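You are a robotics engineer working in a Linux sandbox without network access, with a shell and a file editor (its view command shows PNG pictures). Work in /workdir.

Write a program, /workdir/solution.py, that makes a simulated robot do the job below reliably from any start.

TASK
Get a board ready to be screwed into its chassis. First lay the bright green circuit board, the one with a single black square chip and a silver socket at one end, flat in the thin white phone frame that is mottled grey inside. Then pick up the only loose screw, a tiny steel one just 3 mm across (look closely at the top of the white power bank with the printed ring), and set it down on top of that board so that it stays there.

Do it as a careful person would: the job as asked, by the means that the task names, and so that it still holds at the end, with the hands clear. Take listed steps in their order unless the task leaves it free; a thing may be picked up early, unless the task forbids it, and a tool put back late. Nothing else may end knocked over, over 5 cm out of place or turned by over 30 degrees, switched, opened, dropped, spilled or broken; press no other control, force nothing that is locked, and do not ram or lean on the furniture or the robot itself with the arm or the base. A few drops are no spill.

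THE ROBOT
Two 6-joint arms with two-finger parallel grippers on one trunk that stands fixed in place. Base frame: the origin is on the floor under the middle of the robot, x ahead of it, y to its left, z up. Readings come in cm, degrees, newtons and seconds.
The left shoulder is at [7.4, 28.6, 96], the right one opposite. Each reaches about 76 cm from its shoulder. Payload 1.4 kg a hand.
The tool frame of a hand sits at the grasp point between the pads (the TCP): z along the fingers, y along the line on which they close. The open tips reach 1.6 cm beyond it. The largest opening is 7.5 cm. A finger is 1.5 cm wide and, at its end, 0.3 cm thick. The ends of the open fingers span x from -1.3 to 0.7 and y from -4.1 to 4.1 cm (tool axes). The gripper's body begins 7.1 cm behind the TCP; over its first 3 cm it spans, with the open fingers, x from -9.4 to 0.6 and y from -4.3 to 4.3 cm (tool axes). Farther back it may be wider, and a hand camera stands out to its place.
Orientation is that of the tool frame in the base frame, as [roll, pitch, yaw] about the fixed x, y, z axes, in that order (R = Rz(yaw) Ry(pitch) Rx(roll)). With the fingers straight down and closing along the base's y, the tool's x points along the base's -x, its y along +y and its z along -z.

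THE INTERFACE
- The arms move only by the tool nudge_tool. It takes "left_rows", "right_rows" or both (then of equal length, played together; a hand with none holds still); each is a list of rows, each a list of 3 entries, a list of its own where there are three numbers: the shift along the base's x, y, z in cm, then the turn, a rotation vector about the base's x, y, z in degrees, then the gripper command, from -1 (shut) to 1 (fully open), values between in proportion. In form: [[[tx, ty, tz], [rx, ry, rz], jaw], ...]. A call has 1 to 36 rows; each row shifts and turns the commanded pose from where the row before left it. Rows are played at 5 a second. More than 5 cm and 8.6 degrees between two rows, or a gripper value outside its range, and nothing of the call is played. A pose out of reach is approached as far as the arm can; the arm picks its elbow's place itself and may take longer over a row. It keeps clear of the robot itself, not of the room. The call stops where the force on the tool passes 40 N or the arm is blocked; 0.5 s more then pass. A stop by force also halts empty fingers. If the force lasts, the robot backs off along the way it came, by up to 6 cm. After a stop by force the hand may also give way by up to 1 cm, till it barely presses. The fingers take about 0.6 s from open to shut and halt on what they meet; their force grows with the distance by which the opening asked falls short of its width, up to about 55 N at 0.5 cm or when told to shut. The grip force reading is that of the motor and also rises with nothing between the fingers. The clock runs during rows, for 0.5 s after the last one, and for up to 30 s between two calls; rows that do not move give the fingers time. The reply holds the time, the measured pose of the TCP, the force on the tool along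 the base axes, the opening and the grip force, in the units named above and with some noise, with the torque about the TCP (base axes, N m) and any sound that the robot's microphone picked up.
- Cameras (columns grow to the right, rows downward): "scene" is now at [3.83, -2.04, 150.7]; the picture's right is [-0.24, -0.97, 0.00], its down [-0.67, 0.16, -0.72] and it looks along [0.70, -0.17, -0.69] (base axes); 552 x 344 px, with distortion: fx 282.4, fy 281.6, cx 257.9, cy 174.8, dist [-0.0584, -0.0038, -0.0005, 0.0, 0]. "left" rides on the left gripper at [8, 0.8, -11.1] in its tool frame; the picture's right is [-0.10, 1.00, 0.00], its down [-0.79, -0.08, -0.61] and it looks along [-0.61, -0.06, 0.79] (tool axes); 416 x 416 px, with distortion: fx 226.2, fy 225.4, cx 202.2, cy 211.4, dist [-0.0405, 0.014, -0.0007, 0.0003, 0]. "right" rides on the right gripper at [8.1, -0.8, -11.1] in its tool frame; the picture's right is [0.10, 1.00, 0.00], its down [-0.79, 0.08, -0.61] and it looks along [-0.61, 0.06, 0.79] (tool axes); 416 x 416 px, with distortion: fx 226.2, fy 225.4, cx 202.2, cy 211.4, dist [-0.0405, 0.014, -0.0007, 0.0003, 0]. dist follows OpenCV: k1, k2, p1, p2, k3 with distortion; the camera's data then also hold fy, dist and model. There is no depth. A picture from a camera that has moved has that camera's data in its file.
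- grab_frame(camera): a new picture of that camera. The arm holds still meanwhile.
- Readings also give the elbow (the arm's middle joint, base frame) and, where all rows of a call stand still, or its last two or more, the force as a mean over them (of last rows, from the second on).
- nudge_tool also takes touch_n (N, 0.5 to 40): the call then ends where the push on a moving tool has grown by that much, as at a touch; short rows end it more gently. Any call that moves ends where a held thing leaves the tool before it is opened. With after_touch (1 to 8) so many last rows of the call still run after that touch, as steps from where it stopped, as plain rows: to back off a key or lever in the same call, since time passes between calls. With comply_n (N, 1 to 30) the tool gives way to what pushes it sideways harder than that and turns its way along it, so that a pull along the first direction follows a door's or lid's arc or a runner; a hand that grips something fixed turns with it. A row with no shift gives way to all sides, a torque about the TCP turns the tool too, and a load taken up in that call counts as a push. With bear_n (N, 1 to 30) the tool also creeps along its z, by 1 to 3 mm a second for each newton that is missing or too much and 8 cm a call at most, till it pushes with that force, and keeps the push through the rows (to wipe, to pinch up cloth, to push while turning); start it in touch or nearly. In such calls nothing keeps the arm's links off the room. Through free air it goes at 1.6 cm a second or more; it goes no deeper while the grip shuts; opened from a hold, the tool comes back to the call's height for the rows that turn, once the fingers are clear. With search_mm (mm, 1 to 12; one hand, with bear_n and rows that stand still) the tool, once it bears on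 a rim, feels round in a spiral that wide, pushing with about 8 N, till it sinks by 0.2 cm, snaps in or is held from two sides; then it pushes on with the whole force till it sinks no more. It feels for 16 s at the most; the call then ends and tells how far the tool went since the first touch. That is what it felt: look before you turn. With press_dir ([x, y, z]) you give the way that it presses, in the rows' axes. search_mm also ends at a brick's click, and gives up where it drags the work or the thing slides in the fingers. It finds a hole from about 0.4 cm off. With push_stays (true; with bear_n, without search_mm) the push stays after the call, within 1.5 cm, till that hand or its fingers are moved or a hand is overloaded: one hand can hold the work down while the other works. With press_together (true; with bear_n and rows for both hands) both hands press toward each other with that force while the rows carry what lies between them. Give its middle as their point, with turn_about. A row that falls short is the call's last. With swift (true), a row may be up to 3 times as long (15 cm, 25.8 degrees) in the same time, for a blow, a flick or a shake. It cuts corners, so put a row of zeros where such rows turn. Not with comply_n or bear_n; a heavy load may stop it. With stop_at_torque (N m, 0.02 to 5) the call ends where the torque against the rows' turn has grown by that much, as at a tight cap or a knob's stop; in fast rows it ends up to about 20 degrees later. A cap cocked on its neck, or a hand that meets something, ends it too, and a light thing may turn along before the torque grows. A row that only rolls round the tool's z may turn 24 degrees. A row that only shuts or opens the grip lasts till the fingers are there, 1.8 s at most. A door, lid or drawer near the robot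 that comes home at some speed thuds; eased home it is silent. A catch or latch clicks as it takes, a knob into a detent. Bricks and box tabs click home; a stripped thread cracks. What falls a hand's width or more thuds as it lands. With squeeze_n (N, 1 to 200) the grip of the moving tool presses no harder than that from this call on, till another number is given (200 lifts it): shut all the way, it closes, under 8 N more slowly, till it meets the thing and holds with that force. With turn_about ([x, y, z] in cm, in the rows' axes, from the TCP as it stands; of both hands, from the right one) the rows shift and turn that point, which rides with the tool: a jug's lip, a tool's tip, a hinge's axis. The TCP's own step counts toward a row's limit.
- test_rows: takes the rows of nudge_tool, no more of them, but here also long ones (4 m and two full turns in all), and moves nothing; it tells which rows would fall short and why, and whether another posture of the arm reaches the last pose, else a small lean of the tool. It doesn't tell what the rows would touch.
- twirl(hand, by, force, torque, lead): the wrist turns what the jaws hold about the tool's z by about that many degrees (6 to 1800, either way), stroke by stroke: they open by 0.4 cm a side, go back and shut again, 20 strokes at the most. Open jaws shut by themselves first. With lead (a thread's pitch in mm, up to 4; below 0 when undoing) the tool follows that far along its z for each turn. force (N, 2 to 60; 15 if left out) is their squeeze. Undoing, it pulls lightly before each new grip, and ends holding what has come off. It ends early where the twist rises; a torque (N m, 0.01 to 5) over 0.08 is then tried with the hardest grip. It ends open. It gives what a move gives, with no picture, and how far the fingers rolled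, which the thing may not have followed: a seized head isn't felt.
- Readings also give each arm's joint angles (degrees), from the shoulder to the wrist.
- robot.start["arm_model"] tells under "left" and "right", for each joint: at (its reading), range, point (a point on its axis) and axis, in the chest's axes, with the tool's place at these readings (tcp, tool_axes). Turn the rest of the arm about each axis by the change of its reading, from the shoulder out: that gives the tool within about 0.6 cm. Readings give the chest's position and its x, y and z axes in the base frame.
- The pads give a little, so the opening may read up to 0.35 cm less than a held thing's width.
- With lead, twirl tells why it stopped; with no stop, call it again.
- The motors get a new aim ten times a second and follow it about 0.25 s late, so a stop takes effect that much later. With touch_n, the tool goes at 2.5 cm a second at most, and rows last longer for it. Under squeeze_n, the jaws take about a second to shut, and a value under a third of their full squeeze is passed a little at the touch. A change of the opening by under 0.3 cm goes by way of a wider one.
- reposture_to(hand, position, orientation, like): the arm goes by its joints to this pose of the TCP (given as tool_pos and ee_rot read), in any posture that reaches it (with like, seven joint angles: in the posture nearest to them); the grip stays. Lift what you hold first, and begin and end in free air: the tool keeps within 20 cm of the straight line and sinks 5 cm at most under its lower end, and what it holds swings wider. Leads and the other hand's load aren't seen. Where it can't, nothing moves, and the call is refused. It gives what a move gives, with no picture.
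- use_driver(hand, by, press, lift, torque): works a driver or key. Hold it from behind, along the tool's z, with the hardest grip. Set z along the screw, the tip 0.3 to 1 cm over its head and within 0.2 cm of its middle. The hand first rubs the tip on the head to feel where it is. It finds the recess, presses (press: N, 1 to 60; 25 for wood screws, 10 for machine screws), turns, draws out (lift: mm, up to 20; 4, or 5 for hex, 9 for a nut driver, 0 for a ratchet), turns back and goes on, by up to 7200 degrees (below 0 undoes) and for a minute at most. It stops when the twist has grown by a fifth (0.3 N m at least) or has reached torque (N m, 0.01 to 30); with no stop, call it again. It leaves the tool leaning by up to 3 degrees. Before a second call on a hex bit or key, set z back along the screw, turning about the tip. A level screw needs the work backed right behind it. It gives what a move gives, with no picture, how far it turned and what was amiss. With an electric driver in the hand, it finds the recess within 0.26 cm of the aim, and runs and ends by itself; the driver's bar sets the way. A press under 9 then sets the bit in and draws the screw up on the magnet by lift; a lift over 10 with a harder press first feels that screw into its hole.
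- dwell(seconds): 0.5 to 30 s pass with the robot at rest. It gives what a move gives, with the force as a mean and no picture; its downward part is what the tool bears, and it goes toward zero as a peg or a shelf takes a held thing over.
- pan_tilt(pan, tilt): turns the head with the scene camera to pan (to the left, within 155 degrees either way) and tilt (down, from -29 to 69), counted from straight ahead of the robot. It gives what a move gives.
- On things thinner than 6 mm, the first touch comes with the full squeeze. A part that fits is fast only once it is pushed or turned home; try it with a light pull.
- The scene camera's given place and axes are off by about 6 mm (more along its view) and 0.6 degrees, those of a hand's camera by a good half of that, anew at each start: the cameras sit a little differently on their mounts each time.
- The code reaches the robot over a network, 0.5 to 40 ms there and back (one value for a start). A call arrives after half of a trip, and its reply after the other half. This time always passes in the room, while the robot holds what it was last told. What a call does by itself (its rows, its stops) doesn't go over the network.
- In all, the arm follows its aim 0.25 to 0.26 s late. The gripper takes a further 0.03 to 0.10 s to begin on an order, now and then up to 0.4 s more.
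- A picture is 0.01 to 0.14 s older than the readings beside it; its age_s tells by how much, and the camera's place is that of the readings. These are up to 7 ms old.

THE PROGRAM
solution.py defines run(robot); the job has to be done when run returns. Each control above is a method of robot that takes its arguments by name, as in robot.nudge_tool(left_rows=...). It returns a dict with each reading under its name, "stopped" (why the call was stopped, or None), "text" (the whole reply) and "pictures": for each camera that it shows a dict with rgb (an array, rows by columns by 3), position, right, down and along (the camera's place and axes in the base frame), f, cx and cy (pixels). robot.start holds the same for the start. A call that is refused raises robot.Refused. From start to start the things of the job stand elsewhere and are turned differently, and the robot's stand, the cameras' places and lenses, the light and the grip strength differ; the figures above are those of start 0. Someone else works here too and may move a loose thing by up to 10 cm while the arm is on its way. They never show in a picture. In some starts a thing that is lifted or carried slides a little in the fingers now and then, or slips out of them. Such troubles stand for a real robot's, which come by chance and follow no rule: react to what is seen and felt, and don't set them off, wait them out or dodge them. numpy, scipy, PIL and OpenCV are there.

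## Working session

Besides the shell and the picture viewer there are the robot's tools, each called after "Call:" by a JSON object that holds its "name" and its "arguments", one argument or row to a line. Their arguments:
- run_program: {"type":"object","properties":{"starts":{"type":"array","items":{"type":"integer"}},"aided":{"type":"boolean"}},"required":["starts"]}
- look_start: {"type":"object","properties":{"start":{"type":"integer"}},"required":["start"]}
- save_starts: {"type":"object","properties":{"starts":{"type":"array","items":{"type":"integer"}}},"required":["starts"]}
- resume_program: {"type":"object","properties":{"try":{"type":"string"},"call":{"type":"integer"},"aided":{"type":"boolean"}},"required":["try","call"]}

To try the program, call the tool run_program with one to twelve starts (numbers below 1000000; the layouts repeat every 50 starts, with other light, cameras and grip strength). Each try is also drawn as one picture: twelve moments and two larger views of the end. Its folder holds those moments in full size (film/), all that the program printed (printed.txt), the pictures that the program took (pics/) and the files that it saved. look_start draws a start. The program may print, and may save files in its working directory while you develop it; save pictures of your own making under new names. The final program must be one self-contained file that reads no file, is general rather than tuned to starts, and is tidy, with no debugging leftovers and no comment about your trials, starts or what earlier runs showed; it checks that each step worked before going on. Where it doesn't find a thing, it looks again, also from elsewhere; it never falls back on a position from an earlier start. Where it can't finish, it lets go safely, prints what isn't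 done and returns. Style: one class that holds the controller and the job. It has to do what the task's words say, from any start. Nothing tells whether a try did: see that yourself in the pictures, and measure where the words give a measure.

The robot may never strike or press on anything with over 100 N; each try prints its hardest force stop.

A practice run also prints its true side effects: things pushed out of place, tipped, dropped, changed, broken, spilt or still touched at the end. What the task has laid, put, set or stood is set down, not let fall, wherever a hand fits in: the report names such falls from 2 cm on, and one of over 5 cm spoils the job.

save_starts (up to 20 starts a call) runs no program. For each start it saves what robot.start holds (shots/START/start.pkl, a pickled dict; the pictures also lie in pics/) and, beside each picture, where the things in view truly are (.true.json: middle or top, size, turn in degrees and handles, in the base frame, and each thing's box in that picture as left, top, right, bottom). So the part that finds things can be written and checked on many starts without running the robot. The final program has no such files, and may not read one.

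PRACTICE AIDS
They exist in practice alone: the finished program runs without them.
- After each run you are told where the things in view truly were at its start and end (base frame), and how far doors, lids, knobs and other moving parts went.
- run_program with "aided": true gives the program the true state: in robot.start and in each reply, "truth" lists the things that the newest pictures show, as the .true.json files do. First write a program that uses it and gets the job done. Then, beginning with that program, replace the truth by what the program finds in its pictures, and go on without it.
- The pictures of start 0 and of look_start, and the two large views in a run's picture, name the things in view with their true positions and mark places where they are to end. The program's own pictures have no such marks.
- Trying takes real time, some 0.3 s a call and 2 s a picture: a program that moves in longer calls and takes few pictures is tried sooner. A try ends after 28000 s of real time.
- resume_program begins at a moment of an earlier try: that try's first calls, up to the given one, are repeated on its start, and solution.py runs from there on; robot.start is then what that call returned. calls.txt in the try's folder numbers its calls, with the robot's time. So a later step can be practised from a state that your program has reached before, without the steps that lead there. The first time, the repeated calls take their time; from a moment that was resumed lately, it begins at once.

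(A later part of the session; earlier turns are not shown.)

```bash
cd /workdir && cat src/e_board.py
```

```text
    # ------------------------------------------------------------------ the board

    def socket_ahead(self, view, board):
        """The board's pose, turned so that its x axis points from the black chip to the socket."""
        patch = np.array(CHIP) + list(itertools.product(np.linspace(-0.5, 0.5, 5), np.linspace(-0.5, 0.5, 5), [0]))
        return min([board, board @ pose(turn=(0, 0, 180))],
                   key=lambda end: np.median(self.sample(view.rgb[..., 1], self.project(view, apply(end, patch)))))

    def board_grips(self):
        """The ways to hold the board, by its long edges or by its socket, with the hand's pose in its axes."""
        def grip(hand, width, cost):
            cost += 0.3 * lean + 0.12 * max(0, lean - 30) ** 2
            return SimpleNamespace(name=BOARD.name, squeeze=15, pose=hand, width=width, parting=width + 1.4, cost=cost)

        for lean, yaw in itertools.product(range(6, 43, 6), (0, 180)):
            yield grip(resting_pose(SOCKET.foot, yaw + 90, lean), SOCKET.length, 0)
            yield grip(resting_pose(SOCKET.foot, yaw, lean), SOCKET.width, 12)
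            for along in (0, -3):
                hand = pose(turn=(0, 0, yaw)) @ resting_pose((along, 0, 0), 0, lean)
                tips = apply(self.places[BOARD.name] @ hand, [[0, -3.9, 0], [0, 3.9, 0]])
                if all(distance_outside(other, self.places[other.name], tips).min() > 1 for other in (FRAME, BANK)):
                    yield grip(hand, BOARD.width, abs(along))

    def seat(self, flip, along, roll=0, pitch=0):
        """The board's pose in the frame; if tilted, it stands on one edge there, ready to be laid down."""
        flat = self.places[FRAME.name] @ pose((0, 0, FRAME.height), (0, 0, flip)) @ pose((along, 0, 0))
        edge = (np.sign(pitch) * BOARD.length / 2, -np.sign(roll) * BOARD.width / 2, 0)
        return flat @ about(edge, (roll, pitch, 0))

    def strain(self, hand, target, margin):
        """How awkward a pose is: more so with a stretched elbow, infinitely when out of reach."""
        angles = self.solve(hand, self.as_read(hand, target), margin)
        if angles is None or -target[2, 2] < np.cos(np.radians(STEEPEST_LEAN)):
            return np.inf
        return 0.5 * max(0, 50 - angles[2])

    def easiest_seat(self, hand, grip, margin, worst=np.inf):
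        """The cost and the terms of the flattest, most central seat that the hand reaches with this grip."""
        tilts = {(roll, 0) for roll in range(-24, 25, 4)} | {(0, pitch) for pitch in range(-12, 13, 4)}
        options = sorted((abs(roll) + 1.3 * abs(pitch) + 3 * abs(along), flip, along, roll, pitch)
                         for flip in (0, 180) for along in (0, -1.2, 1.2) for roll, pitch in tilts)
        best = None
        for cost, *terms in options:
            if cost < worst:
                cost += self.strain(hand, self.seat(*terms) @ grip, margin)
                if cost < worst:
                    worst, best = cost, terms
        return worst, best

    def plan_board(self, hands):
        """Choose the hand and the grip that both pick the board up and lay it in the frame."""
        best, plan = 80, None
        for grip, hand in itertools.product(sorted(self.board_grips(), key=lambda grip: grip.cost), hands):
            if grip.cost < best:
                cost = grip.cost + self.strain(hand, self.places[BOARD.name] @ grip.pose, 4)
                rest, terms = self.easiest_seat(hand, grip.pose, 5, best - cost)
                if terms:
                    best, plan = cost + rest, (hand, grip)
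        require(plan, "no grip both picks the board up and reaches the frame")
        return plan

    def sight_board(self, view):
        """The loose board's pose; where it touches the frame, it need not lie level."""
        board = self.places[BOARD.name]
        points = list(itertools.product(np.linspace(-4.5, 4.5, 7), np.linspace(-3, 3, 5), [0]))
        if distance_outside(FRAME, self.places[FRAME.name], apply(board, points)).min() > 0.8:
            return self.spot(view, BOARD)
        fit = self.best_fit(view, BOARD, board, (6.0, 0.5))
        require(fit, f"the {view.name} hand's camera doesn't find the board at the frame")
        self.places[BOARD.name] = fit.pose
        return fit.pose

    def pick_board(self, hand, grip):
        """Close in on the board by sight till the fingers straddle the right spot, and lift it."""
        def sight():
            return self.sight_board(self.look(hand)) @ grip.pose

        self.set_jaw(hand, min(grip.width + 2.2, WIDEST_OPENING))
        target = self.approach(hand, self.places[BOARD.name] @ grip.pose, (7, 3), sight)
        self.land(hand, target, (0.7 if grip.width == BOARD.width else 0.35, 0.6), 0.5, sight)
        self.grasp(hand, grip)

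    def held_board(self, view, grip):
        """The grip, put right for any slide that the camera sees; a droop evens out as the board is set down."""
        fit = self.best_fit(view, BOARD, view.hand @ inverse(grip), (6.0, 0.4), 0)
        require(self.holds(view.name), "the board is no longer in the hand")
        seen = inverse(fit.pose) @ view.hand if fit else grip
        if seen[2, 3] < grip[2, 3] - 0.15:
            return grip
        return pose((seen - grip)[:3, 3]) @ about(grip[:3, 3], (0, 0, yaw_of(seen @ inverse(grip)))) @ grip

    def seating_pose(self, hand, grip):
        """The hand's pose that seats the board, and the pose in which the board then lies."""
        terms = self.easiest_seat(hand, grip, 3)[1]
        require(terms, "the frame is out of reach with this grip")
        return self.seat(*terms) @ grip, self.seat(*terms[:2])

    def sight_seat(self, hand, grip):
        """Look at the frame from where the hand will hold the board, which then hides it."""
        def sight():
            self.spot(self.look(hand), FRAME)
            return self.seating_pose(hand, grip)[0]

        self.approach(hand, self.seating_pose(hand, grip)[0], (7, 3), sight)
        self.lift(hand, 4)

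    def confirm_frame(self, view):
        """Make sure that the frame is still under the board, unless it has turned up there after such a doubt."""
        place = self.places[FRAME.name]
        fit = self.best_fit(view, FRAME, place, (1.5, 0.5), 0)
        witnesses = self.doubted_places + ([fit.pose] if fit else [])
        if all(np.linalg.norm((witness - place)[:2, 3]) > 2 for witness in witnesses):
            self.doubted_places.append(place)
            require(False, "the frame is no longer where it was")

    def place_board(self, hand, grip):
        """Carry the board over the frame, see how it sits in the fingers, set it down and let go."""
        self.travel(hand, self.above(hand, self.seating_pose(hand, grip)[0], 2.5))
        view = self.look(hand)
        self.confirm_frame(view)
        target, self.places[BOARD.name] = self.seating_pose(hand, self.held_board(view, grip))
        self.land(hand, target, (0.3, 0.3), 0.05)
        self.release(hand)

    def board_is_seated(self):
        """Whether the board lies flat on the frame's floor and within its outline."""
        centre = self.places[BOARD.name][:3, 3]
        if distance_outside(FRAME, self.places[FRAME.name], centre) > 0.5:
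            return False
        view = self.inspect(self.bare_view.name if self.bare_view else self.nearer_hand(centre), FRAME)
        board, eye = self.sight_board(view), view.camera[:3, 3]
        ray = board[:3, 3] - eye
        board[:3, 3] = eye + ray * (BENCH_HEIGHT + FRAME.height - eye[2]) / ray[2]
        self.board_view, view.board = view, board
        overhang = distance_outside(FRAME, self.places[FRAME.name], apply(board, self.rim_of(BOARD))).max()
        allowed = 0.5 if self.bare_view or len(self.troubles) > 3 else 0.15
        return overhang < allowed and board[2, 2] > np.cos(np.radians(4))

    def lay_board(self):
        self.survey()
        if not self.board_is_seated():
            hand = self.plan_board(HANDS)[0]
            self.inspect(hand, FRAME)
            grip = self.plan_board([hand])[1]
            self.sight_seat(hand, grip.pose)
            self.pick_board(hand, grip)
            self.place_board(hand, grip.pose)
            require(self.board_is_seated(), "the board doesn't lie flat within the frame")
```

```bash
cd /workdir && cat src/f_screw.py src/g_job.py src/dev.py /tmp/t5.py
```

```text
    # ------------------------------------------------------------------ seeing the screw

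    def chart(self, view, place, length, width):
        """A picture redrawn as seen from straight above, on a level patch around a pose."""
        x, y = np.meshgrid(np.arange(-length / 2, length / 2, CELL), np.arange(-width / 2, width / 2, CELL))
        points = apply(place, np.stack([x, y, 0 * x], -1))
        pixels = self.project(view, points).astype(np.float32)
        rgb = cv2.remap(view.rgb, pixels, None, cv2.INTER_CUBIC).clip(0)
        red, green, blue = np.log(rgb + 20).transpose(2, 0, 1)
        return SimpleNamespace(points=points, rgb=rgb, red=red, green=green, blue=blue,
                               known=self.sample(view.free, pixels) > 0.99)

    @staticmethod
    def marks(image, known, fine=0.09, coarse=0.4):
        """What stands out from its surroundings at about the screw's size."""
        sharp, soft = (blur(image * known, sigma) / (blur(known, sigma) + 1e-6) for sigma in (fine, coarse))
        return (sharp - soft) * known

    @staticmethod
    def middle_of_peak(points, score):
        near = np.linalg.norm(points - points[np.unravel_index(score.argmax(), score.shape)], axis=-1) < 0.5
        return np.average(points[near], axis=0, weights=(score[near] - 0.4 * score.max()).clip(0))

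    def specks_on_bank(self, view):
        """How like the screw each spot is: darker than the case but warmer than its print, or a flaw in the display."""
        bank = self.places[BANK.name]
        chart = self.chart(view, raised(bank, BANK.height + SCREW.height / 2), BANK.length + 1, BANK.width + 1)
        known = chart.known & (distance_outside(BANK, bank, chart.points) < 0)
        for button in apply(bank, BUTTON.feet):
            known &= np.linalg.norm(chart.points - button, axis=-1) > 0.65
        require(known.mean() > 0.1, "the power bank is out of view")
        shade = blur(chart.green * known, 0.1)
        black = known & (blur(chart.green, 0.15) < np.median(shade[known]) - 1.3)
        dim = chart.green * known < grow(shade, 0.75) - 0.45
        white = ~grow(~known | black | (blur(dim, 0.4) > 0.35), 0.25)
        warm, dark = self.marks(chart.red - chart.blue, white), -self.marks(chart.green, white)
        score = warm - dark * (warm * dark).sum() / (dark * dark).sum()
        score = score / (1.48 * np.median(np.abs(score[white]))) * np.clip(dark / 0.15, 0, 1)
        score = score - 0.6 * around(score, 0.75).clip(0)
        level = np.where(grow(~known, 0.3), 1, chart.rgb.mean(-1) / np.median(chart.rgb[white]))
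        flaw = np.abs(blur(level - median_filter(level, (round(0.85 / CELL), 1)), 0.08))
        strip = cv2.erode(black.astype(np.uint8), np.ones((round(1.5 / CELL), round(0.4 / CELL))))
        display = (cv2.dilate(strip, np.ones((round(2.1 / CELL), round(1.6 / CELL)))) > 0) & ~grow(~known, 0.65)
        return chart.points, np.where(display, 70 * flaw, score)

    def specks_on_bench(self, view, centre, radius):
        """How like the screw each spot is: paler than the plain brown wood all round it."""
        chart = self.chart(view, pose((*centre[:2], BENCH_HEIGHT + SCREW.height / 4)), 2 * radius, 2 * radius)
        clear, rays = ~grow(~chart.known, 0.5), view.camera[:3, 3] - chart.points
        for thing, share in itertools.product((BANK, FRAME), (0, 0.5, 1)):
            crossings = chart.points + rays * share * thing.height / rays[..., 2:]
            clear &= distance_outside(thing, self.places[thing.name], crossings) > 0.3
        require(clear.mean() > 0.1, "the bench is out of view")
        warm, pale = blur(chart.red - chart.blue, 0.15), blur(chart.blue, 0.08)
        foreign = (np.abs(warm / np.median(warm[clear]) - 1) > 0.5) & clear
        plain = clear & (around(foreign, 0.75) == 0) & (blur(foreign, 1.0) < 0.1)
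        plain &= np.abs(chart.points - centre)[..., :2].max(-1) < radius - 0.7
        return chart.points, 50 * (pale - around(pale, 0.6)) * plain

    def specks_on_board(self):
        """How like the screw each spot of the board is: greyer than before the screw was touched."""
        images, known = [], True
        for view in (self.bare_view, self.board_view):
            chart = self.chart(view, raised(view.board, BOARD.height), BOARD.length, BOARD.width)
            known &= chart.known & (distance_outside(BOARD, view.board, chart.points) < -0.25)
            images.append(chart.blue - 0.8 * chart.green)
        before, after = (self.marks(image, known, 0.11, 0.6) for image in images)
        warp = np.eye(2, 3, dtype=np.float32)
        with suppress(cv2.error):
            warp = cv2.findTransformECC(after, before, warp, cv2.MOTION_AFFINE)[1]
        before = cv2.warpAffine(before, warp, before.shape[::-1], flags=cv2.INTER_LINEAR | cv2.WARP_INVERSE_MAP)
        return chart.points, 90 * (after - 1.3 * grow(before, 0.1).clip(0)) * ~grow(~known, 0.1)

    def orient(self, view, *things):
        """Correct a view by those of these things that it shows well enough."""
        for thing in things:
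            with suppress(RuntimeError):
                self.spot(view, thing, radius=0)
        return view

    def search_bank(self, along):
        bank = self.places[BANK.name]
        hand, facing = self.nearer_hand(bank[:3, 3]), wrap(yaw_of(bank) - 90, 180)
        self.inspect(hand, BANK, facing, 18)
        ahead = apply(pose(self.places[BANK.name][:3, 3], (0, 0, facing)), (5, along, BANK.height + 3))
        self.travel(hand, resting_pose(ahead, facing + 2 * along, 34))
        return BANK, *self.specks_on_bank(self.orient(self.look(hand), BANK))

    def search_board(self, _):
        require(self.board_is_seated(), "the board has left its seat")
        return BOARD, *self.specks_on_board()

    def search_bench(self, point):
        hand = self.nearer_hand(point)
        self.park(other_hand(hand))
        self.travel(hand, self.viewpoint(hand, point))
        return None, *self.specks_on_bench(self.orient(self.look(hand), BANK, FRAME), point, 7.5)

    def find_screw(self):
        """Search outward from where the screw was last, till a speck leaves no doubt; else take the likeliest."""
        def gap(thing, point):
            return distance_outside(thing, self.places[thing.name], point)

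        last = self.screw if self.bare_view else self.places[BANK.name][:3, 3]
        searches = [(gap(BANK, last) + abs(along) / 10, self.search_bank, along) for along in (0, -5, 5)]
        if self.bare_view:
            searches.append((gap(FRAME, last), self.search_board, None))
        for step in itertools.product(range(-33, 34, 11), repeat=2):
            point = np.r_[last[:2] + step, BENCH_HEIGHT]
            if min(np.hypot(*step), gap(BANK, point) + 5, gap(FRAME, point) + 5) < 16:
                searches.append((np.hypot(*step) + 1, self.search_bench, point))
        best, found = 6, None
        for _, search, where in sorted(searches, key=lambda entry: entry[0]):
            with suppress(RuntimeError):
                support, points, score = search(where)
                for miss in self.misses:
                    score = score * np.where(np.linalg.norm((points - miss)[..., :2], axis=-1) < 0.7, 0.8, 1)
                if score.max() > best:
                    best, found = score.max(), (self.middle_of_peak(points, score), support)
            if best > 9:
                break
        require(found, "the screw is nowhere to be seen")
        point, self.support = found
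        self.screw = np.r_[point[:2], BENCH_HEIGHT + (self.support.height if self.support else 0)]

    def sight_screw(self, view, touching):
        """Find the screw again close to its last place.

        Fingers that touch the surface tell its true height; where their shadow hides the screw, its last place holds.
        """
        if self.support:
            points, score = self.specks_on_bank(self.orient(view, BANK))
        else:
            points, score = self.specks_on_bench(self.orient(view, BANK, FRAME), self.screw, 5)
        distance = np.linalg.norm((points - self.screw)[..., :2], axis=-1)
        score = score * (0.5 + 0.5 * np.exp(-distance ** 2 / 0.8)) * (distance < (1.5 if touching else 3.5))
        require(touching or score.max() > 4, "the screw is no longer where it was")
        if score.max() > (6 if touching else 4):
            self.screw = np.r_[self.middle_of_peak(points, score)[:2], self.screw[2]]
        ray = (view.camera[:3, 3] - self.screw) * [1, 1, 0] / (view.camera[2, 3] - self.screw[2])
        return self.screw + touching * ray * (apply(view.hand, TIP_CORNERS)[:, 2].min() - self.screw[2])

    # ------------------------------------------------------------------ moving the screw

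    def crowding(self, target, opening):
        """How far fingers with this opening intrude on the things that stand up around their tips."""
        edges = apply(target, [(x - slope * rise, side * (opening / 2 + 0.45), -rise)
                               for x, slope in ((-0.5, 0.75), (0.7, 0))
                               for side in np.linspace(-1, 1, 7) for rise in np.arange(0, 3.1, 0.5)])
        obstacles = [(thing, self.places[thing.name]) for thing in (BANK, FRAME)
                     if distance_outside(thing, self.places[thing.name], target[:3, 3]) > 0]
        obstacles += [(BUTTON, self.places[BANK.name] @ pose(foot)) for foot in BUTTON.feet]
        obstacles += [(SOCKET, self.places[BOARD.name] @ pose(SOCKET.foot))]
        gap = min(np.maximum(distance_outside(thing, place, edges), edges[:, 2] - place[2, 3] - thing.height).min()
                  for thing, place in obstacles)
        return max(0, 0.4 - gap)

    def stance(self, hand, point, opening, least_lean=8):
        """The easiest way for the fingertips to rest around a point, and its cost."""
        best = SimpleNamespace(cost=np.inf, lean=np.inf)
        if not self.reaches(hand, resting_pose(point, self.bearing(hand, point), STEEPEST_LEAN), 3):
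            return best
        for cost, turn, lean in sorted((0.3 * lean + abs(turn) / 10, turn, lean) for turn in range(-90, 91, 15)
                                       for lean in range(max(8, least_lean), STEEPEST_LEAN, 2)):
            yaw = self.bearing(hand, point) + turn
            target = resting_pose(point, yaw, lean)
            cost += 40 * self.crowding(target, opening)
            if cost < best.cost:
                cost += self.strain(hand, target, 3)
                if cost < best.cost:
                    best = SimpleNamespace(cost=cost, yaw=yaw, lean=lean)
        return best

    def relay_spot(self):
        """A free spot on the bench beyond the bank's end, in the bank's axes, that both hands reach with ease."""
        def awkwardness(spot):
            point = apply(self.places[BANK.name], spot)
            gap = min(distance_outside(thing, self.places[thing.name], point) for thing in (BANK, FRAME))
            return max(self.stretch(hand, point) for hand in HANDS) + 10 * max(0, 4 - gap)

        return min(itertools.product(range(-22, 23, 2), range(-6, 7, 2), [0]), key=awkwardness)

    def plan_screw(self):
        """The hand that takes the screw and where it puts it: on the board, or on the bench for the other hand.

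        Fingers that lean far tend to flick the screw away, so a hand that would have to lets the other bring it.
        """
        leans = {hand: self.stance(hand, self.screw, SCREW.opening).lean for hand in HANDS}
        plans = []
        for hand, (spot, cost) in itertools.product(HANDS, SCREW_SPOTS.items()):
            put = self.stance(hand, apply(self.places[BOARD.name], (*spot, BOARD.height)), SCREW.parting)
            plans.append((cost + put.cost + 12 * (leans[hand] > 20), hand, (*spot, BOARD.height), put.lean))
        cost, hand, spot, lean = min(plans)
        require(cost < np.inf, "the board is out of reach")
        if leans[hand] > max(20, leans[other_hand(hand)] + 8):
            return other_hand(hand), BANK, self.relay_spot(), 0
        return hand, BOARD, spot, lean

    def pick_screw(self, hand, least_lean):
        """Close in by sight till the fingertips rest close on either side of the screw, and lift it."""
        def sight(touching=False):
            return resting_pose(self.sight_screw(self.look(hand), touching), stance.yaw, stance.lean)

        self.park(other_hand(hand))
        if self.support:
            self.inspect(hand, self.support)
        stance = self.stance(hand, self.screw, SCREW.opening, least_lean)
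        require(stance.cost < np.inf, "the screw is out of reach")
        self.misses.append(self.screw)
        self.set_jaw(hand, SCREW.opening)
        target = self.approach(hand, resting_pose(self.screw, stance.yaw, stance.lean), (3,), sight)
        require(self.crowding(target, SCREW.opening) < 0.8, "the fingers have no room around the screw")
        for _ in range(3):
            target = self.land(hand, target, (0.18, 0.2), 1.6, lambda: sight(True))
            self.set_jaw(hand, 0.9)
            self.stay_down(hand)
            if self.is_over(hand, target, (0.22, 0.25)):
                self.grasp(hand, SCREW)
                self.misses.pop()
                return stance.lean
            self.lift(hand, POISE_HEIGHT)
            self.set_jaw(hand, SCREW.opening)
        require(False, "the fingers keep creeping away from the screw")

    def put_screw(self, hand, thing, spot, least_lean):
        """Carry the screw low over the bench, set the fingertips down on a spot in a thing's axes and let go.

        The fingertips creep outward as they come to bear, so they aim a little short.
        """
        def target():
            ahead = pose(apply(self.places[thing.name], spot), (0, 0, stance.yaw))
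            return resting_pose(apply(ahead, (-CREEP, 0, 0)), stance.yaw, stance.lean)

        def sight():
            landmark, radius = (FRAME, 13) if thing is BOARD else (thing, 0)
            with suppress(RuntimeError):
                self.spot(self.look(hand), landmark, radius)
            require(self.holds(hand), "the screw has slipped from the fingers")
            return target()

        stance = self.stance(hand, apply(self.places[thing.name], spot), SCREW.parting, least_lean)
        require(stance.cost < np.inf, "the place for the screw is out of reach")
        self.land(hand, self.approach(hand, target(), (2.5,), sight), (1.0, 1.0), 1.6)
        self.screw, self.support = self.where(hand)[:3, 3], None
        self.release(hand)

    def move_screw(self):
        hand, thing, spot, lean = self.plan_screw()
        if thing is BOARD and hand != self.board_view.name:
            self.inspect(hand, FRAME)
        self.bare_view = self.bare_view or self.board_view
        lean = self.pick_screw(hand, lean - 36)
        try:
            self.put_screw(hand, thing, spot, lean - 10)
        except RuntimeError:
            if not self.holds(hand):
                self.screw, self.support = self.where(hand)[:3, 3], None
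            raise

    def set_screw(self):
        for _ in range(5):
            self.find_screw()
            if self.support is BOARD:
                return
            self.move_screw()
        require(False, "the screw keeps ending up elsewhere")

    # ------------------------------------------------------------------ the job

    def get_ready(self):
        """Learn how each camera sits and what each gripper reads when it is shut on nothing."""
        for hand, arm in self.arms.items():
            self.calibrate_mount(hand, self.robot.start["pictures"][hand])
            self.set_jaw(hand, 0, squeeze_n=SCREW.squeeze)
            arm.shut_opening, arm.shut_force = self.state[hand + "_opening"], self.state[hand + "_finger_force"]
            self.set_jaw(hand, WIDEST_OPENING)

    def let_go(self):
        """Put whatever a hand still holds back where it was taken from, and lift the hands off the work."""
        for hand, arm in self.arms.items():
            self.rise(hand)
            if self.holds(hand):
                self.travel(hand, self.above(hand, arm.taken_at, 3))
                self.land(hand, arm.taken_at, (1.5, 1.5), 0.1)
                self.release(hand)
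            arm.load = None

    def withdraw(self):
        self.let_go()
        for hand in HANDS:
            self.park(hand)

    def attempt(self, steps, tries):
        """Carry out steps in order, starting afresh whenever a check fails; tells how many are done."""
        for _ in range(tries):
            done = 0
            try:
                self.let_go()
                for step in steps:
                    step()
                    done += 1
                break
            except (RuntimeError, self.robot.Refused) as trouble:
                print(f"Trouble: {trouble}.")
                self.troubles.append(str(trouble))
                if self.troubles.count(str(trouble)) > 5:
                    break
        return done

    def run(self):
        self.attempt([self.get_ready], 3)
        done = self.attempt([self.lay_board, self.set_screw], 20)
        for part in ("the board isn't laid in the frame", "the screw isn't set on the board")[done:]:
            print(f"Not done: {part}.")
        self.attempt([self.withdraw], 3)


import pickle,builtins,copy,traceback,time
_out=open('out.txt','w')
def print(*a): builtins.print(*a,file=_out,flush=True)
np.set_printoptions(precision=2,suppress=True,linewidth=200)
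class Dev(Job):
    log=[]; truth={}
    def say(s,h,tag=''):
        L=s.state; a=s.arms[h]; r=s.reading(h); w=s.where(h)
        print('   ',tag,h[0],'true',w[:3,3],'lag',(r-a.aim)[:3,3],np.round(turn_of(r@inverse(a.aim)),1),'F',L.get(h+'_mean force',L[h+'_ft_force']),'op',L[h+'_opening'],L[h+'_finger_force'],L['stopped'] or '',L['clock'])
    def look(s,c):
        r=s.robot.grab_frame(camera=c); s.truth={t['name']:t for t in r.get('truth',[])}
        arms={h:copy.deepcopy(vars(a)) for h,a in s.arms.items()}
        s.log.append(dict(cam=c,pic=r['pictures'][c],state={k:v for k,v in s.state.items() if k not in('pictures','text')},truth=s.truth,arms=arms,places=dict(s.places),screw=s.screw,support=s.support and s.support.name))
        print('  look#%d'%(len(s.log)-1),c,'t=%.0f'%s.state['clock'],' '.join('%s%s/%s/%s'%(n.split()[-1],t['centre'],t.get('yaw'),t.get('tilt')) for n,t in s.truth.items() if n in('charging board','tiny loose screw')))
        return s.view_of(c,r['pictures'][c])
    def spot(s,view,thing,*a,**k):
        f=super().spot(view,thing,*a,**k); p=s.places[thing.name]
        print('    spot',thing.name,p[:3,3],'%.1f'%yaw_of(p),'err',s.error_near(view.name,view.pivot),'q',s.joint_angles(view.name))
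        return f
    def survey(s,*a):
        super().survey(*a); print('survey',{k:(v[:3,3],round(yaw_of(v))) for k,v in s.places.items()})
    def plan_board(s,*a):
        t=time.process_time(); p=super().plan_board(*a); g=p[1].pose; print('plan',p[0],'w',p[1].width,g[:3,3],'face %.0f lean %.0f'%(np.degrees(np.arctan2(-g[0,1],g[1,1])),np.degrees(np.arccos(-g[2,2]))),'%.1fs'%(time.process_time()-t)); return p
    def easiest_seat(s,h,g,m,*a):
        r=super().easiest_seat(h,g,m,*a)
        if not a: print('    seat',r,'grip',g[:3,3],turn_of(g@pose(turn=(0,180,0))))
        return r
    def land(s,h,T,*a,**k):
        a=list(a)
        if len(a)>2:
            sg=a[2]
            def sg2():
                nonlocal T
                T=sg(); print('    sighted miss',apply(inverse(T),s.where(h)[:3,3])); return T
            a[2]=sg2
        r=super().land(h,T,*a,**k); w=s.where(h); s.say(h,'landed miss %s %s'%((w-T)[:3,3],np.round(turn_of(w@inverse(T)),1))); return r
    def touch_down(s,h,floor):
        s.say(h,'poised'); s.trace=[]; 
        try: super().touch_down(h,floor)
        finally: print('    trace z-floor/aim-floor',' '.join('%.2f/%.2f'%(z-floor,a-floor) for z,a in s.trace)); s.trace=None
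        s.say(h,'down')
    trace=None
    def board_is_seated(s):
        r=super().board_is_seated(); m=inverse(s.places['frame'])@s.places['board']; print('    seated',r,m[:3,3],yaw_of(m)); return r
    def play(s,h,*a,**k):
        try: super().play(h,*a,**k)
        finally:
            if s.trace is not None: s.trace.append((s.reading(h)[2,3],s.arms[h].aim[2,3]))
            x=[l for l in s.state['text'].splitlines() if not l.startswith(('left_','right_','clock','chest','head','left joints','right joints','truth'))]
            x=[l for l in x if not l.startswith('stops so far')]
            if x: print('    TEXT',str(x)[:300])
    def set_jaw(s,h,o,**k):
        super().set_jaw(h,o,**k); s.say(h,'jaw %.1f'%o)
    def plan_screw(s):
        t=time.process_time(); p=super().plan_screw(); print('PLAN',p[0],p[1].name,p[2:],'%.1fs'%(time.process_time()-t)); return p
    def find_screw(s):
        super().find_screw(); print('FOUND',s.screw,s.support and s.support.name)
    def peaks(s,tag,r):
        P,S=r; S=S.copy(); o=[]
        for k in range(3):
            i=np.unravel_index(S.argmax(),S.shape); o.append('%.1f@%s'%(S[i],np.round(P[i][:2],1))); S[np.linalg.norm(P-P[i],axis=-1)<.8]=0
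        print('    specks',tag,*o); return r
    def specks_on_bank(s,*a): return s.peaks('bank',super().specks_on_bank(*a))
    def specks_on_bench(s,*a): return s.peaks('wood',super().specks_on_bench(*a))
    def specks_on_board(s): return s.peaks('board',super().specks_on_board())
    def pick_screw(s,h,l):
        r=super().pick_screw(h,l); s.say(h,'PICKED lean %d'%r); return r
    def dump(s): pickle.dump(s.log,open('log.pkl','wb'))
def guarded(robot,body,cls=None):
    j=(cls or Dev)(robot)
    try: body(j)
    except Exception: print(traceback.format_exc())
    finally: j.dump()
def body(j):
    j.run()
    try:
        P=j.screw if j.screw is not None else j.places['board'][:3,3]; h=j.nearer_hand(P); P=np.r_[P[:2],76.8]
        st=j.stance(h,P,.7); j.travel(h,j.above(h,resting_pose(P,st.yaw,st.lean),1.8)); print('FINAL'); j.look(h); j.park(h)
    except Exception as e: print('no final look',e)
def run(robot): guarded(robot,body)
```

```bash
cd /workdir && ls runs | tail -30 && ls runs/043_start208 && cat runs/043_start208/printed.txt | head; cat tools/res.py tools/picks.py tools/ed.py; cat /tmp/c15.py /tmp/t15.py
```

```text
042_start102
042_start103
042_start104
042_start12
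042_start13
042_start24
042_start25
042_start28
042_start29
042_start6
043_start200
043_start205
043_start207
043_start208
043_start209
043_start211
043_start214
043_start215
043_start216
043_start217
043_start218
043_start219
044_start11
044_start16
044_start17
044_start2
044_start21
044_start3
044_start35
044_start4
calls.txt
film
film.png
log.pkl
out.txt
pics
printed.txt
solution.py
import sys,glob,re,pickle,numpy as np
# res.py runprefix [v]: board pose in the frame, screw in the board's axes (last logged truth), and the main events
for d in sorted(glob.glob(f'/workdir/runs/{sys.argv[1]}_*'),key=lambda d:int(d.split('start')[1])):
    try: L=pickle.load(open(d+'/log.pkl','rb'))
    except Exception: print(d,'no log'); continue
    T={}; when=None
    for i,e in enumerate(L):
        T.update(e['truth'])
        if 'tiny loose screw' in e['truth']: when=i
    def loc(a,b):
        y=np.radians(b['yaw']); v=np.array(a['centre'])-b['centre']; return (v[0]*np.cos(y)+v[1]*np.sin(y),v[1]*np.cos(y)-v[0]*np.sin(y),v[2])
    s=''
    if 'charging board' in T:
        b,f=T['charging board'],T['white phone frame']
        s='board %.1f %.1f %.1f'%loc(b,f)+' yaw %.0f'%((b['yaw']-f['yaw']+90)%180-90)
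        if when is not None: s+=' | screw %.1f %.1f %.1f'%loc(T['tiny loose screw'],b)+' tilt %s at look %d/%d'%(T['tiny loose screw']['tilt'],when,len(L)-1)
    print(d.split('/')[-1],s,'t=%.0f'%L[-1]['state']['clock'])
    o=open(d+'/out.txt').read().splitlines(); ev=[]
    for l in o:
        if re.match(r'^(Starting|Trouble|Not done|\w*Error|Traceback)',l): ev.append(l.replace('Starting afresh','!').replace('Trouble','!')[:90])
        elif len(sys.argv)>2 and l.startswith(('PLAN','FOUND')): ev.append(l)
        elif len(sys.argv)>2 and 'PICKED' in l: ev.append(re.sub(r' true.* op',' op',l).strip())
    print('    '+' | '.join(ev)[:1500]) if ev else 0
import sys,glob,re,numpy as np
def vec(l,k): return np.array([float(x) for x in l.split(k)[1].split('[')[1].split(']')[0].replace(',',' ').split()])
for run in sys.argv[1:]:
  for d in sorted(glob.glob(f'/workdir/runs/{run}_*'),key=lambda d:int(d.split('start')[1])):
    o=open(d+'/out.txt').read().splitlines()
    for i,l in enumerate(o):
        if 'jaw 0.0' in l and any('jaw 0.9' in x for x in o[max(0,i-2):i]):
            p=[x for x in o[:i] if 'jaw 0.9' in x][-1]; t=[x for x in o[:i] if 'trace' in x][-1]; sm=[x for x in o[:i] if 'sighted miss' in x][-1]; ld=[x for x in o[:i] if 'landed miss' in x][-1]
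            t=[tuple(map(float,x.split('/'))) for x in t.split()[2:]]; zmin=min(z for z,a in t)
            lean=[x for x in o[i:i+4] if 'PICKED' in x]; f0=[x for x in o[:i] if x.startswith('FOUND')][-1]; f1=([x for x in o[i:] if x.startswith('FOUND')] or [f0])[0]
            mv=np.linalg.norm((vec(f1,'FOUND')-vec(f0,'FOUND'))[:2]); z=[vec(x,' true')[2] for x in (ld,p,l)]
            print(d[14:].ljust(13),l.split()[2],'bank' if 'bank' in f0 else 'wood','L',lean[0].split()[2] if lean else '?','miss',vec(sm,'miss')[:2],'rise %.2f pre %.2f shut %.2f'%(t[-1][0]-zmin,z[1]-z[0],z[2]-z[1]),'dxy %.2f %.2f'%(np.linalg.norm((vec(p,' true')-vec(ld,' true'))[:2]),np.linalg.norm((vec(l,' true')-vec(p,' true'))[:2])),'lag %.2f'%vec(p,'lag')[2],'op',*l.split(' op ')[1].split()[:2],'MISS' if mv<2 else '')
def sub(p,old,new,n=1):
    s=open(p).read(); assert s.count(old)>=1,(p,old); open(p,'w').write(s.replace(old,new) if n==0 else s.replace(old,new,n))
def cut(p,a,b,new):
    s=open(p).read(); i=s.index(a); j=s.index(b,i) if b else len(s); open(p,'w').write(s[:i]+new+s[j:])
A,B,C,D,E,F,G=['/workdir/src/'+n for n in ('a_head.py','b_kin.py','c_vis.py','d_find.py','e_board.py','f_screw.py','g_job.py')]
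DEV='/workdir/src/dev.py'
N=14; XS=[.05,.17,.3]; DROPS=[.4,.8,1.3]
XO=[.17]
def resting_pose(point, yaw, lean):
    hand = hand_pose(point, yaw, lean) @ pose((-XO[0] - lean / 130, 0, 0))
    return raised(hand, point[2] - apply(hand, TIP_CORNERS)[:, 2].min())
class Dev3(Dev):
    tilt=None; tpos=None; tyaw=None; note=''
    def look(s,c):
        v=super().look(c); t=s.truth.get('tiny loose screw')
        if t: s.tilt=t['tilt']; s.tpos=np.array(t['centre']); s.tyaw=t['yaw']
        return v
    def spot(s,view,thing,radius=13.):
        return super().spot(view,thing,radius=0 if s.bare_view else radius)
    def is_over(s,h,T,tol):
        m=(s.where(h)-T)[:2,3]; u=T[:2,1]/np.linalg.norm(T[:2,1]); s.m=np.array([m@[u[1],-u[0]],m@u]); s.L=np.degrees(np.arccos(-T[2,2])); s.z0=s.reading(h)[2,3]
        return super().is_over(h,T,tol)
    def set_jaw(s,h,o,**k):
        try: super().set_jaw(h,o,**k)
        finally:
            if o==0 and hasattr(s,'m'): s.note='L%.0f x %.2f y %.2f dz %.2f grip %.2f/%.0f'%(s.L,XO[0]+s.L/130+s.m[0],s.m[1],s.reading(h)[2,3]-s.z0,s.state[h+'_opening']-s.arms[h].shut_opening,s.state[h+'_finger_force'])
def check(j,h):
    j.tilt=j.tpos=None
    for k in range(2):
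        y=j.bearing(h,j.screw); P=apply(pose(j.screw,(0,0,y)),(5.5+.3*k,0,0)); P[2]=max(j.screw[2]+1.3,77.6)
        if distance_outside(BANK,j.places['power bank'],P)<2.5 or distance_outside(FRAME,j.places['frame'],P)<2.5: P[2]=79
        for lean in range(32-16*k,46,4):
            T=resting_pose(P,y,lean)
            if j.reaches(h,T): break
        j.travel(h,raised(T,2)); j.travel(h,T); j.look(h); j.rise(h,80)
        if j.tilt is not None: return
def place(j,w):
    j.support=BANK if distance_outside(BANK,j.places['power bank'],w)<0 else None; j.screw=np.r_[w[:2],77.8 if j.support else 76]
def body(j):
    j.get_ready(); j.survey(); rng=np.random.default_rng(int(j.places['board'][0,3]*100))
    j.find_screw(); j.bare_view=SimpleNamespace(name='left'); bad=0; j.tilt=0
    G=np.array([(x,y,76.) for x in range(34,48,2) for y in range(-24,4,2)]); gap=np.min([distance_outside(t,j.places[t.name],G) for t in (BANK,FRAME,BOARD)],0)
    for n in range(N):
      h='left' if j.support or j.screw[1]>-6 else 'right'; a=j.arms[h]
      score=np.minimum(gap,8)-.4*np.array([max(0,j.stretch(h,g)-48) for g in G])-.02*np.abs(G[:,1]); home=G[score.argmax()]
      XO[0]=rng.choice(XS); drop=rng.choice(DROPS); j.note=''; was=j.tilt; R=['CYCLE',h[0],'bank' if j.support else 'wood','was',j.tilt]; S=j.screw.copy()
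      try:
        try: j.pick_screw(h,8)
        except RuntimeError as e:
            R+=[j.note,'FAIL',str(e)[-22:].replace(' ','_')]; a.load=None; j.rise(h,80); w2=S
        else:
            R+=[j.note,'#%d'%len(j.log)]; j.tilt=None; j.look(h); R+=['held',j.tilt]
            try:
                T=resting_pose(home,j.bearing(h,home),10); j.travel(h,raised(T,3.2)); j.land(h,T,(2.5,2.5),1.6); z=j.reading(h)[2,3]
                if drop:
                    for k in range(6):
                        j.play(h,[j.swung(h,a.aim,.9 if k==0 else .25)],speed=3)
                        if j.reading(h)[2,3]-z>drop-.12: break
                R+=['drop %.2f'%(j.reading(h)[2,3]-z)]
            except RuntimeError as e: R.append('SLIP' if 'left the' in str(e) else 'ERR '+str(e))
            w2=j.where(h)[:3,3]; a.load=SCREW; j.release(h); place(j,w2); j.rise(h,80)
        check(j,h)
        if j.tpos is not None and np.linalg.norm((j.tpos-w2)[:2])>2.5: place(j,j.tpos)
        try: j.travel(h,resting_pose(j.screw+[0,0,3.5],j.bearing(h,j.screw),10)); j.sight_screw(j.look(h),False)
        except RuntimeError:
            try:
                j.find_screw(); h=j.nearer_hand(j.screw); j.park(other_hand(h)); check(j,h)
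            except RuntimeError: print(*R,'LOST'); break
        print(*R,'-> tilt',j.tilt,'off %.1f'%np.linalg.norm((j.screw-w2)[:2]))
      except RuntimeError as e:
        print(*R,'TROUBLE',e); bad+=1
        if bad>2: break
        a.load=None; j.rise(h); j.find_screw(); h=j.nearer_hand(j.screw); j.park(other_hand(h)); check(j,h)
    j.withdraw()
def run(robot): guarded(robot,body,Dev3)
```

```bash
cd /workdir && cat /tmp/bs.py; cat tools/load.py; cat tools/held.py; ls /tmp/*.py | tr '\n' ' '; nproc
```

```text
import sys; sys.path.insert(0,'/workdir/tools')
from load import *
import re
def bv(e):
    j,v=revive(e); j.spot(v,FRAME); b=j.sight_board(v); eye=v.camera[:3,3]; ray=b[:3,3]-eye; b[:3,3]=eye+ray*(76.6-eye[2])/ray[2]; v.board=b; return j,v
def variant(j,views,fs):
    charts=[j.chart(v,raised(v.board,BOARD.height),9,6) for v in views]; known=True
    for c,v in zip(charts,views): known=known&c.known&(distance_outside(BOARD,v.board,c.points)<-.25)
    out=[];warp=None
    for f in fs:
        before,after=(j.marks(f(c),known,.11,.6) for c in charts)
        if warp is None:
            warp=np.eye(2,3,dtype=np.float32)
            with suppress(cv2.error): warp=cv2.findTransformECC(after,before,warp,cv2.MOTION_AFFINE)[1]
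        before=cv2.warpAffine(before,warp,before.shape[::-1],flags=cv2.INTER_LINEAR|cv2.WARP_INVERSE_MAP)
        out.append(40*(after-1.3*grow(before,.1).clip(0))*~grow(~known,.1))
    return charts[1].points,out
R=[]
for run in sys.argv[1:]:
  for d in sorted(glob.glob(f'/workdir/runs/{run}_*'),key=lambda d:int(d.split('start')[1])):
    o=open(d+'/out.txt').read().splitlines(); L=load(d.split('/')[-1]); k=None; bare=None; lastseat=None; n=0
    for l in o:
        m=re.search(r'look#(\d+)',l)
        if m: k=int(m[1])
        if 'seated True' in l: lastseat=k
        if l.startswith('PLAN') and bare is None: bare=lastseat
        if 'specks board' in l and n<3:
            n+=1
            try: j,v0=bv(L[bare]); j,v1=bv(L[lastseat])
            except RuntimeError: print('fail'); continue
            P,S=variant(j,[v0,v1],[lambda c:c.red-c.green/2,lambda c:c.blue-c.green/2,lambda c:c.blue-.8*c.green]); Q=apply(inverse(v1.board),P)
            i=np.unravel_index(S[0].argmax(),S[0].shape); c=Q[i] if 'start101' not in d else np.array([.9,0,0])
            near=np.linalg.norm((Q-c)[...,:2],axis=-1)<.6
            print(d[14:],' '.join('%.1f/%.1f'%(s[near].max(),s[~near].max()) for s in S),c[:2])
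import sys,pickle,os,glob; sys.path.insert(0,'/workdir/tools')
from kin import start,truth
exec(''.join(open(f).read() for f in sorted(glob.glob('/workdir/src/[a-g]_*.py'))))
np.set_printoptions(precision=2,suppress=True,linewidth=200)
def load(run): return pickle.load(open(f'/workdir/runs/{run}/log.pkl','rb'))
_j=None
def revive(e,cls=None):
    j=(cls or Job)(SimpleNamespace(start=start(0)))
    import copy
    j.arms={h:SimpleNamespace(**copy.deepcopy(a)) for h,a in e['arms'].items()}; j.places=dict(e['places']); j.state=e['state']
    return j,j.view_of(e['cam'],e['pic'])
def grid(ims,cols,out='/workdir/view/a.png'):
    h=max(i.shape[0] for i in ims); w=max(i.shape[1] for i in ims); rows=(len(ims)+cols-1)//cols
    M=np.zeros((rows*h,cols*w,3),np.uint8)
    for k,i in enumerate(ims): M[k//cols*h:k//cols*h+i.shape[0],k%cols*w:k%cols*w+i.shape[1]]=np.clip(i if i.ndim==3 else i[...,None],0,255)
    cv2.imwrite(out,M[...,::-1])
import sys; sys.path.insert(0,'/workdir/tools')
from load import *
import re
ims=[]
for run in sys.argv[1:]:
  for d in sorted(glob.glob(f'/workdir/runs/{run}_*'),key=lambda d:int(d.split('start')[1])):
    o=open(d+'/out.txt').read().splitlines(); L=load(d.split('/')[-1])
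    for i,l in enumerate(o):
        if 'PICKED' in l and 'look#' in o[i+1]:
            k=int(re.search(r'look#(\d+)',o[i+1])[1]); j,v=revive(L[k]); c=j.project(v,apply(v.hand,[[.4,0,0]]))[0].round().astype(int)
            im=v.rgb[c[1]-16:c[1]+16,c[0]-16:c[0]+16]; im=cv2.resize(255*(im/im.max())**.7,None,fx=5,fy=5,interpolation=cv2.INTER_CUBIC)
            cv2.putText(im,d.split('start')[1]+' '+'/'.join(l.split(' op ')[1].split()[:2]),(2,12),0,.42,(255,255,0),1); ims.append(im)
grid(ims,9)
/tmp/bs.py /tmp/c14.py /tmp/c15.py /tmp/common.py /tmp/d2.py /tmp/d3.py /tmp/d4.py /tmp/d5.py /tmp/det.py /tmp/ds.py /tmp/e.py /tmp/e1.py /tmp/e2.py /tmp/f.py /tmp/f2.py /tmp/f3.py /tmp/f4.py /tmp/f5.py /tmp/fm.py /tmp/mk.py /tmp/p.py /tmp/pl.py /tmp/q.py /tmp/q1.py /tmp/q2.py /tmp/q3.py /tmp/q4.py /tmp/q5.py /tmp/q6.py /tmp/q7.py /tmp/q8.py /tmp/r.py /tmp/reg.py /tmp/s.py /tmp/s2.py /tmp/s3.py /tmp/t.py /tmp/t1.py /tmp/t10.py /tmp/t11.py /tmp/t12.py /tmp/t13.py /tmp/t14.py /tmp/t15.py /tmp/t2.py /tmp/t3.py /tmp/t4.py /tmp/t5.py /tmp/t6.py /tmp/t7.py /tmp/t8.py /tmp/t9.py /tmp/v1.py /tmp/v2.py /tmp/v3.py /tmp/x.py /tmp/z.py 2
```

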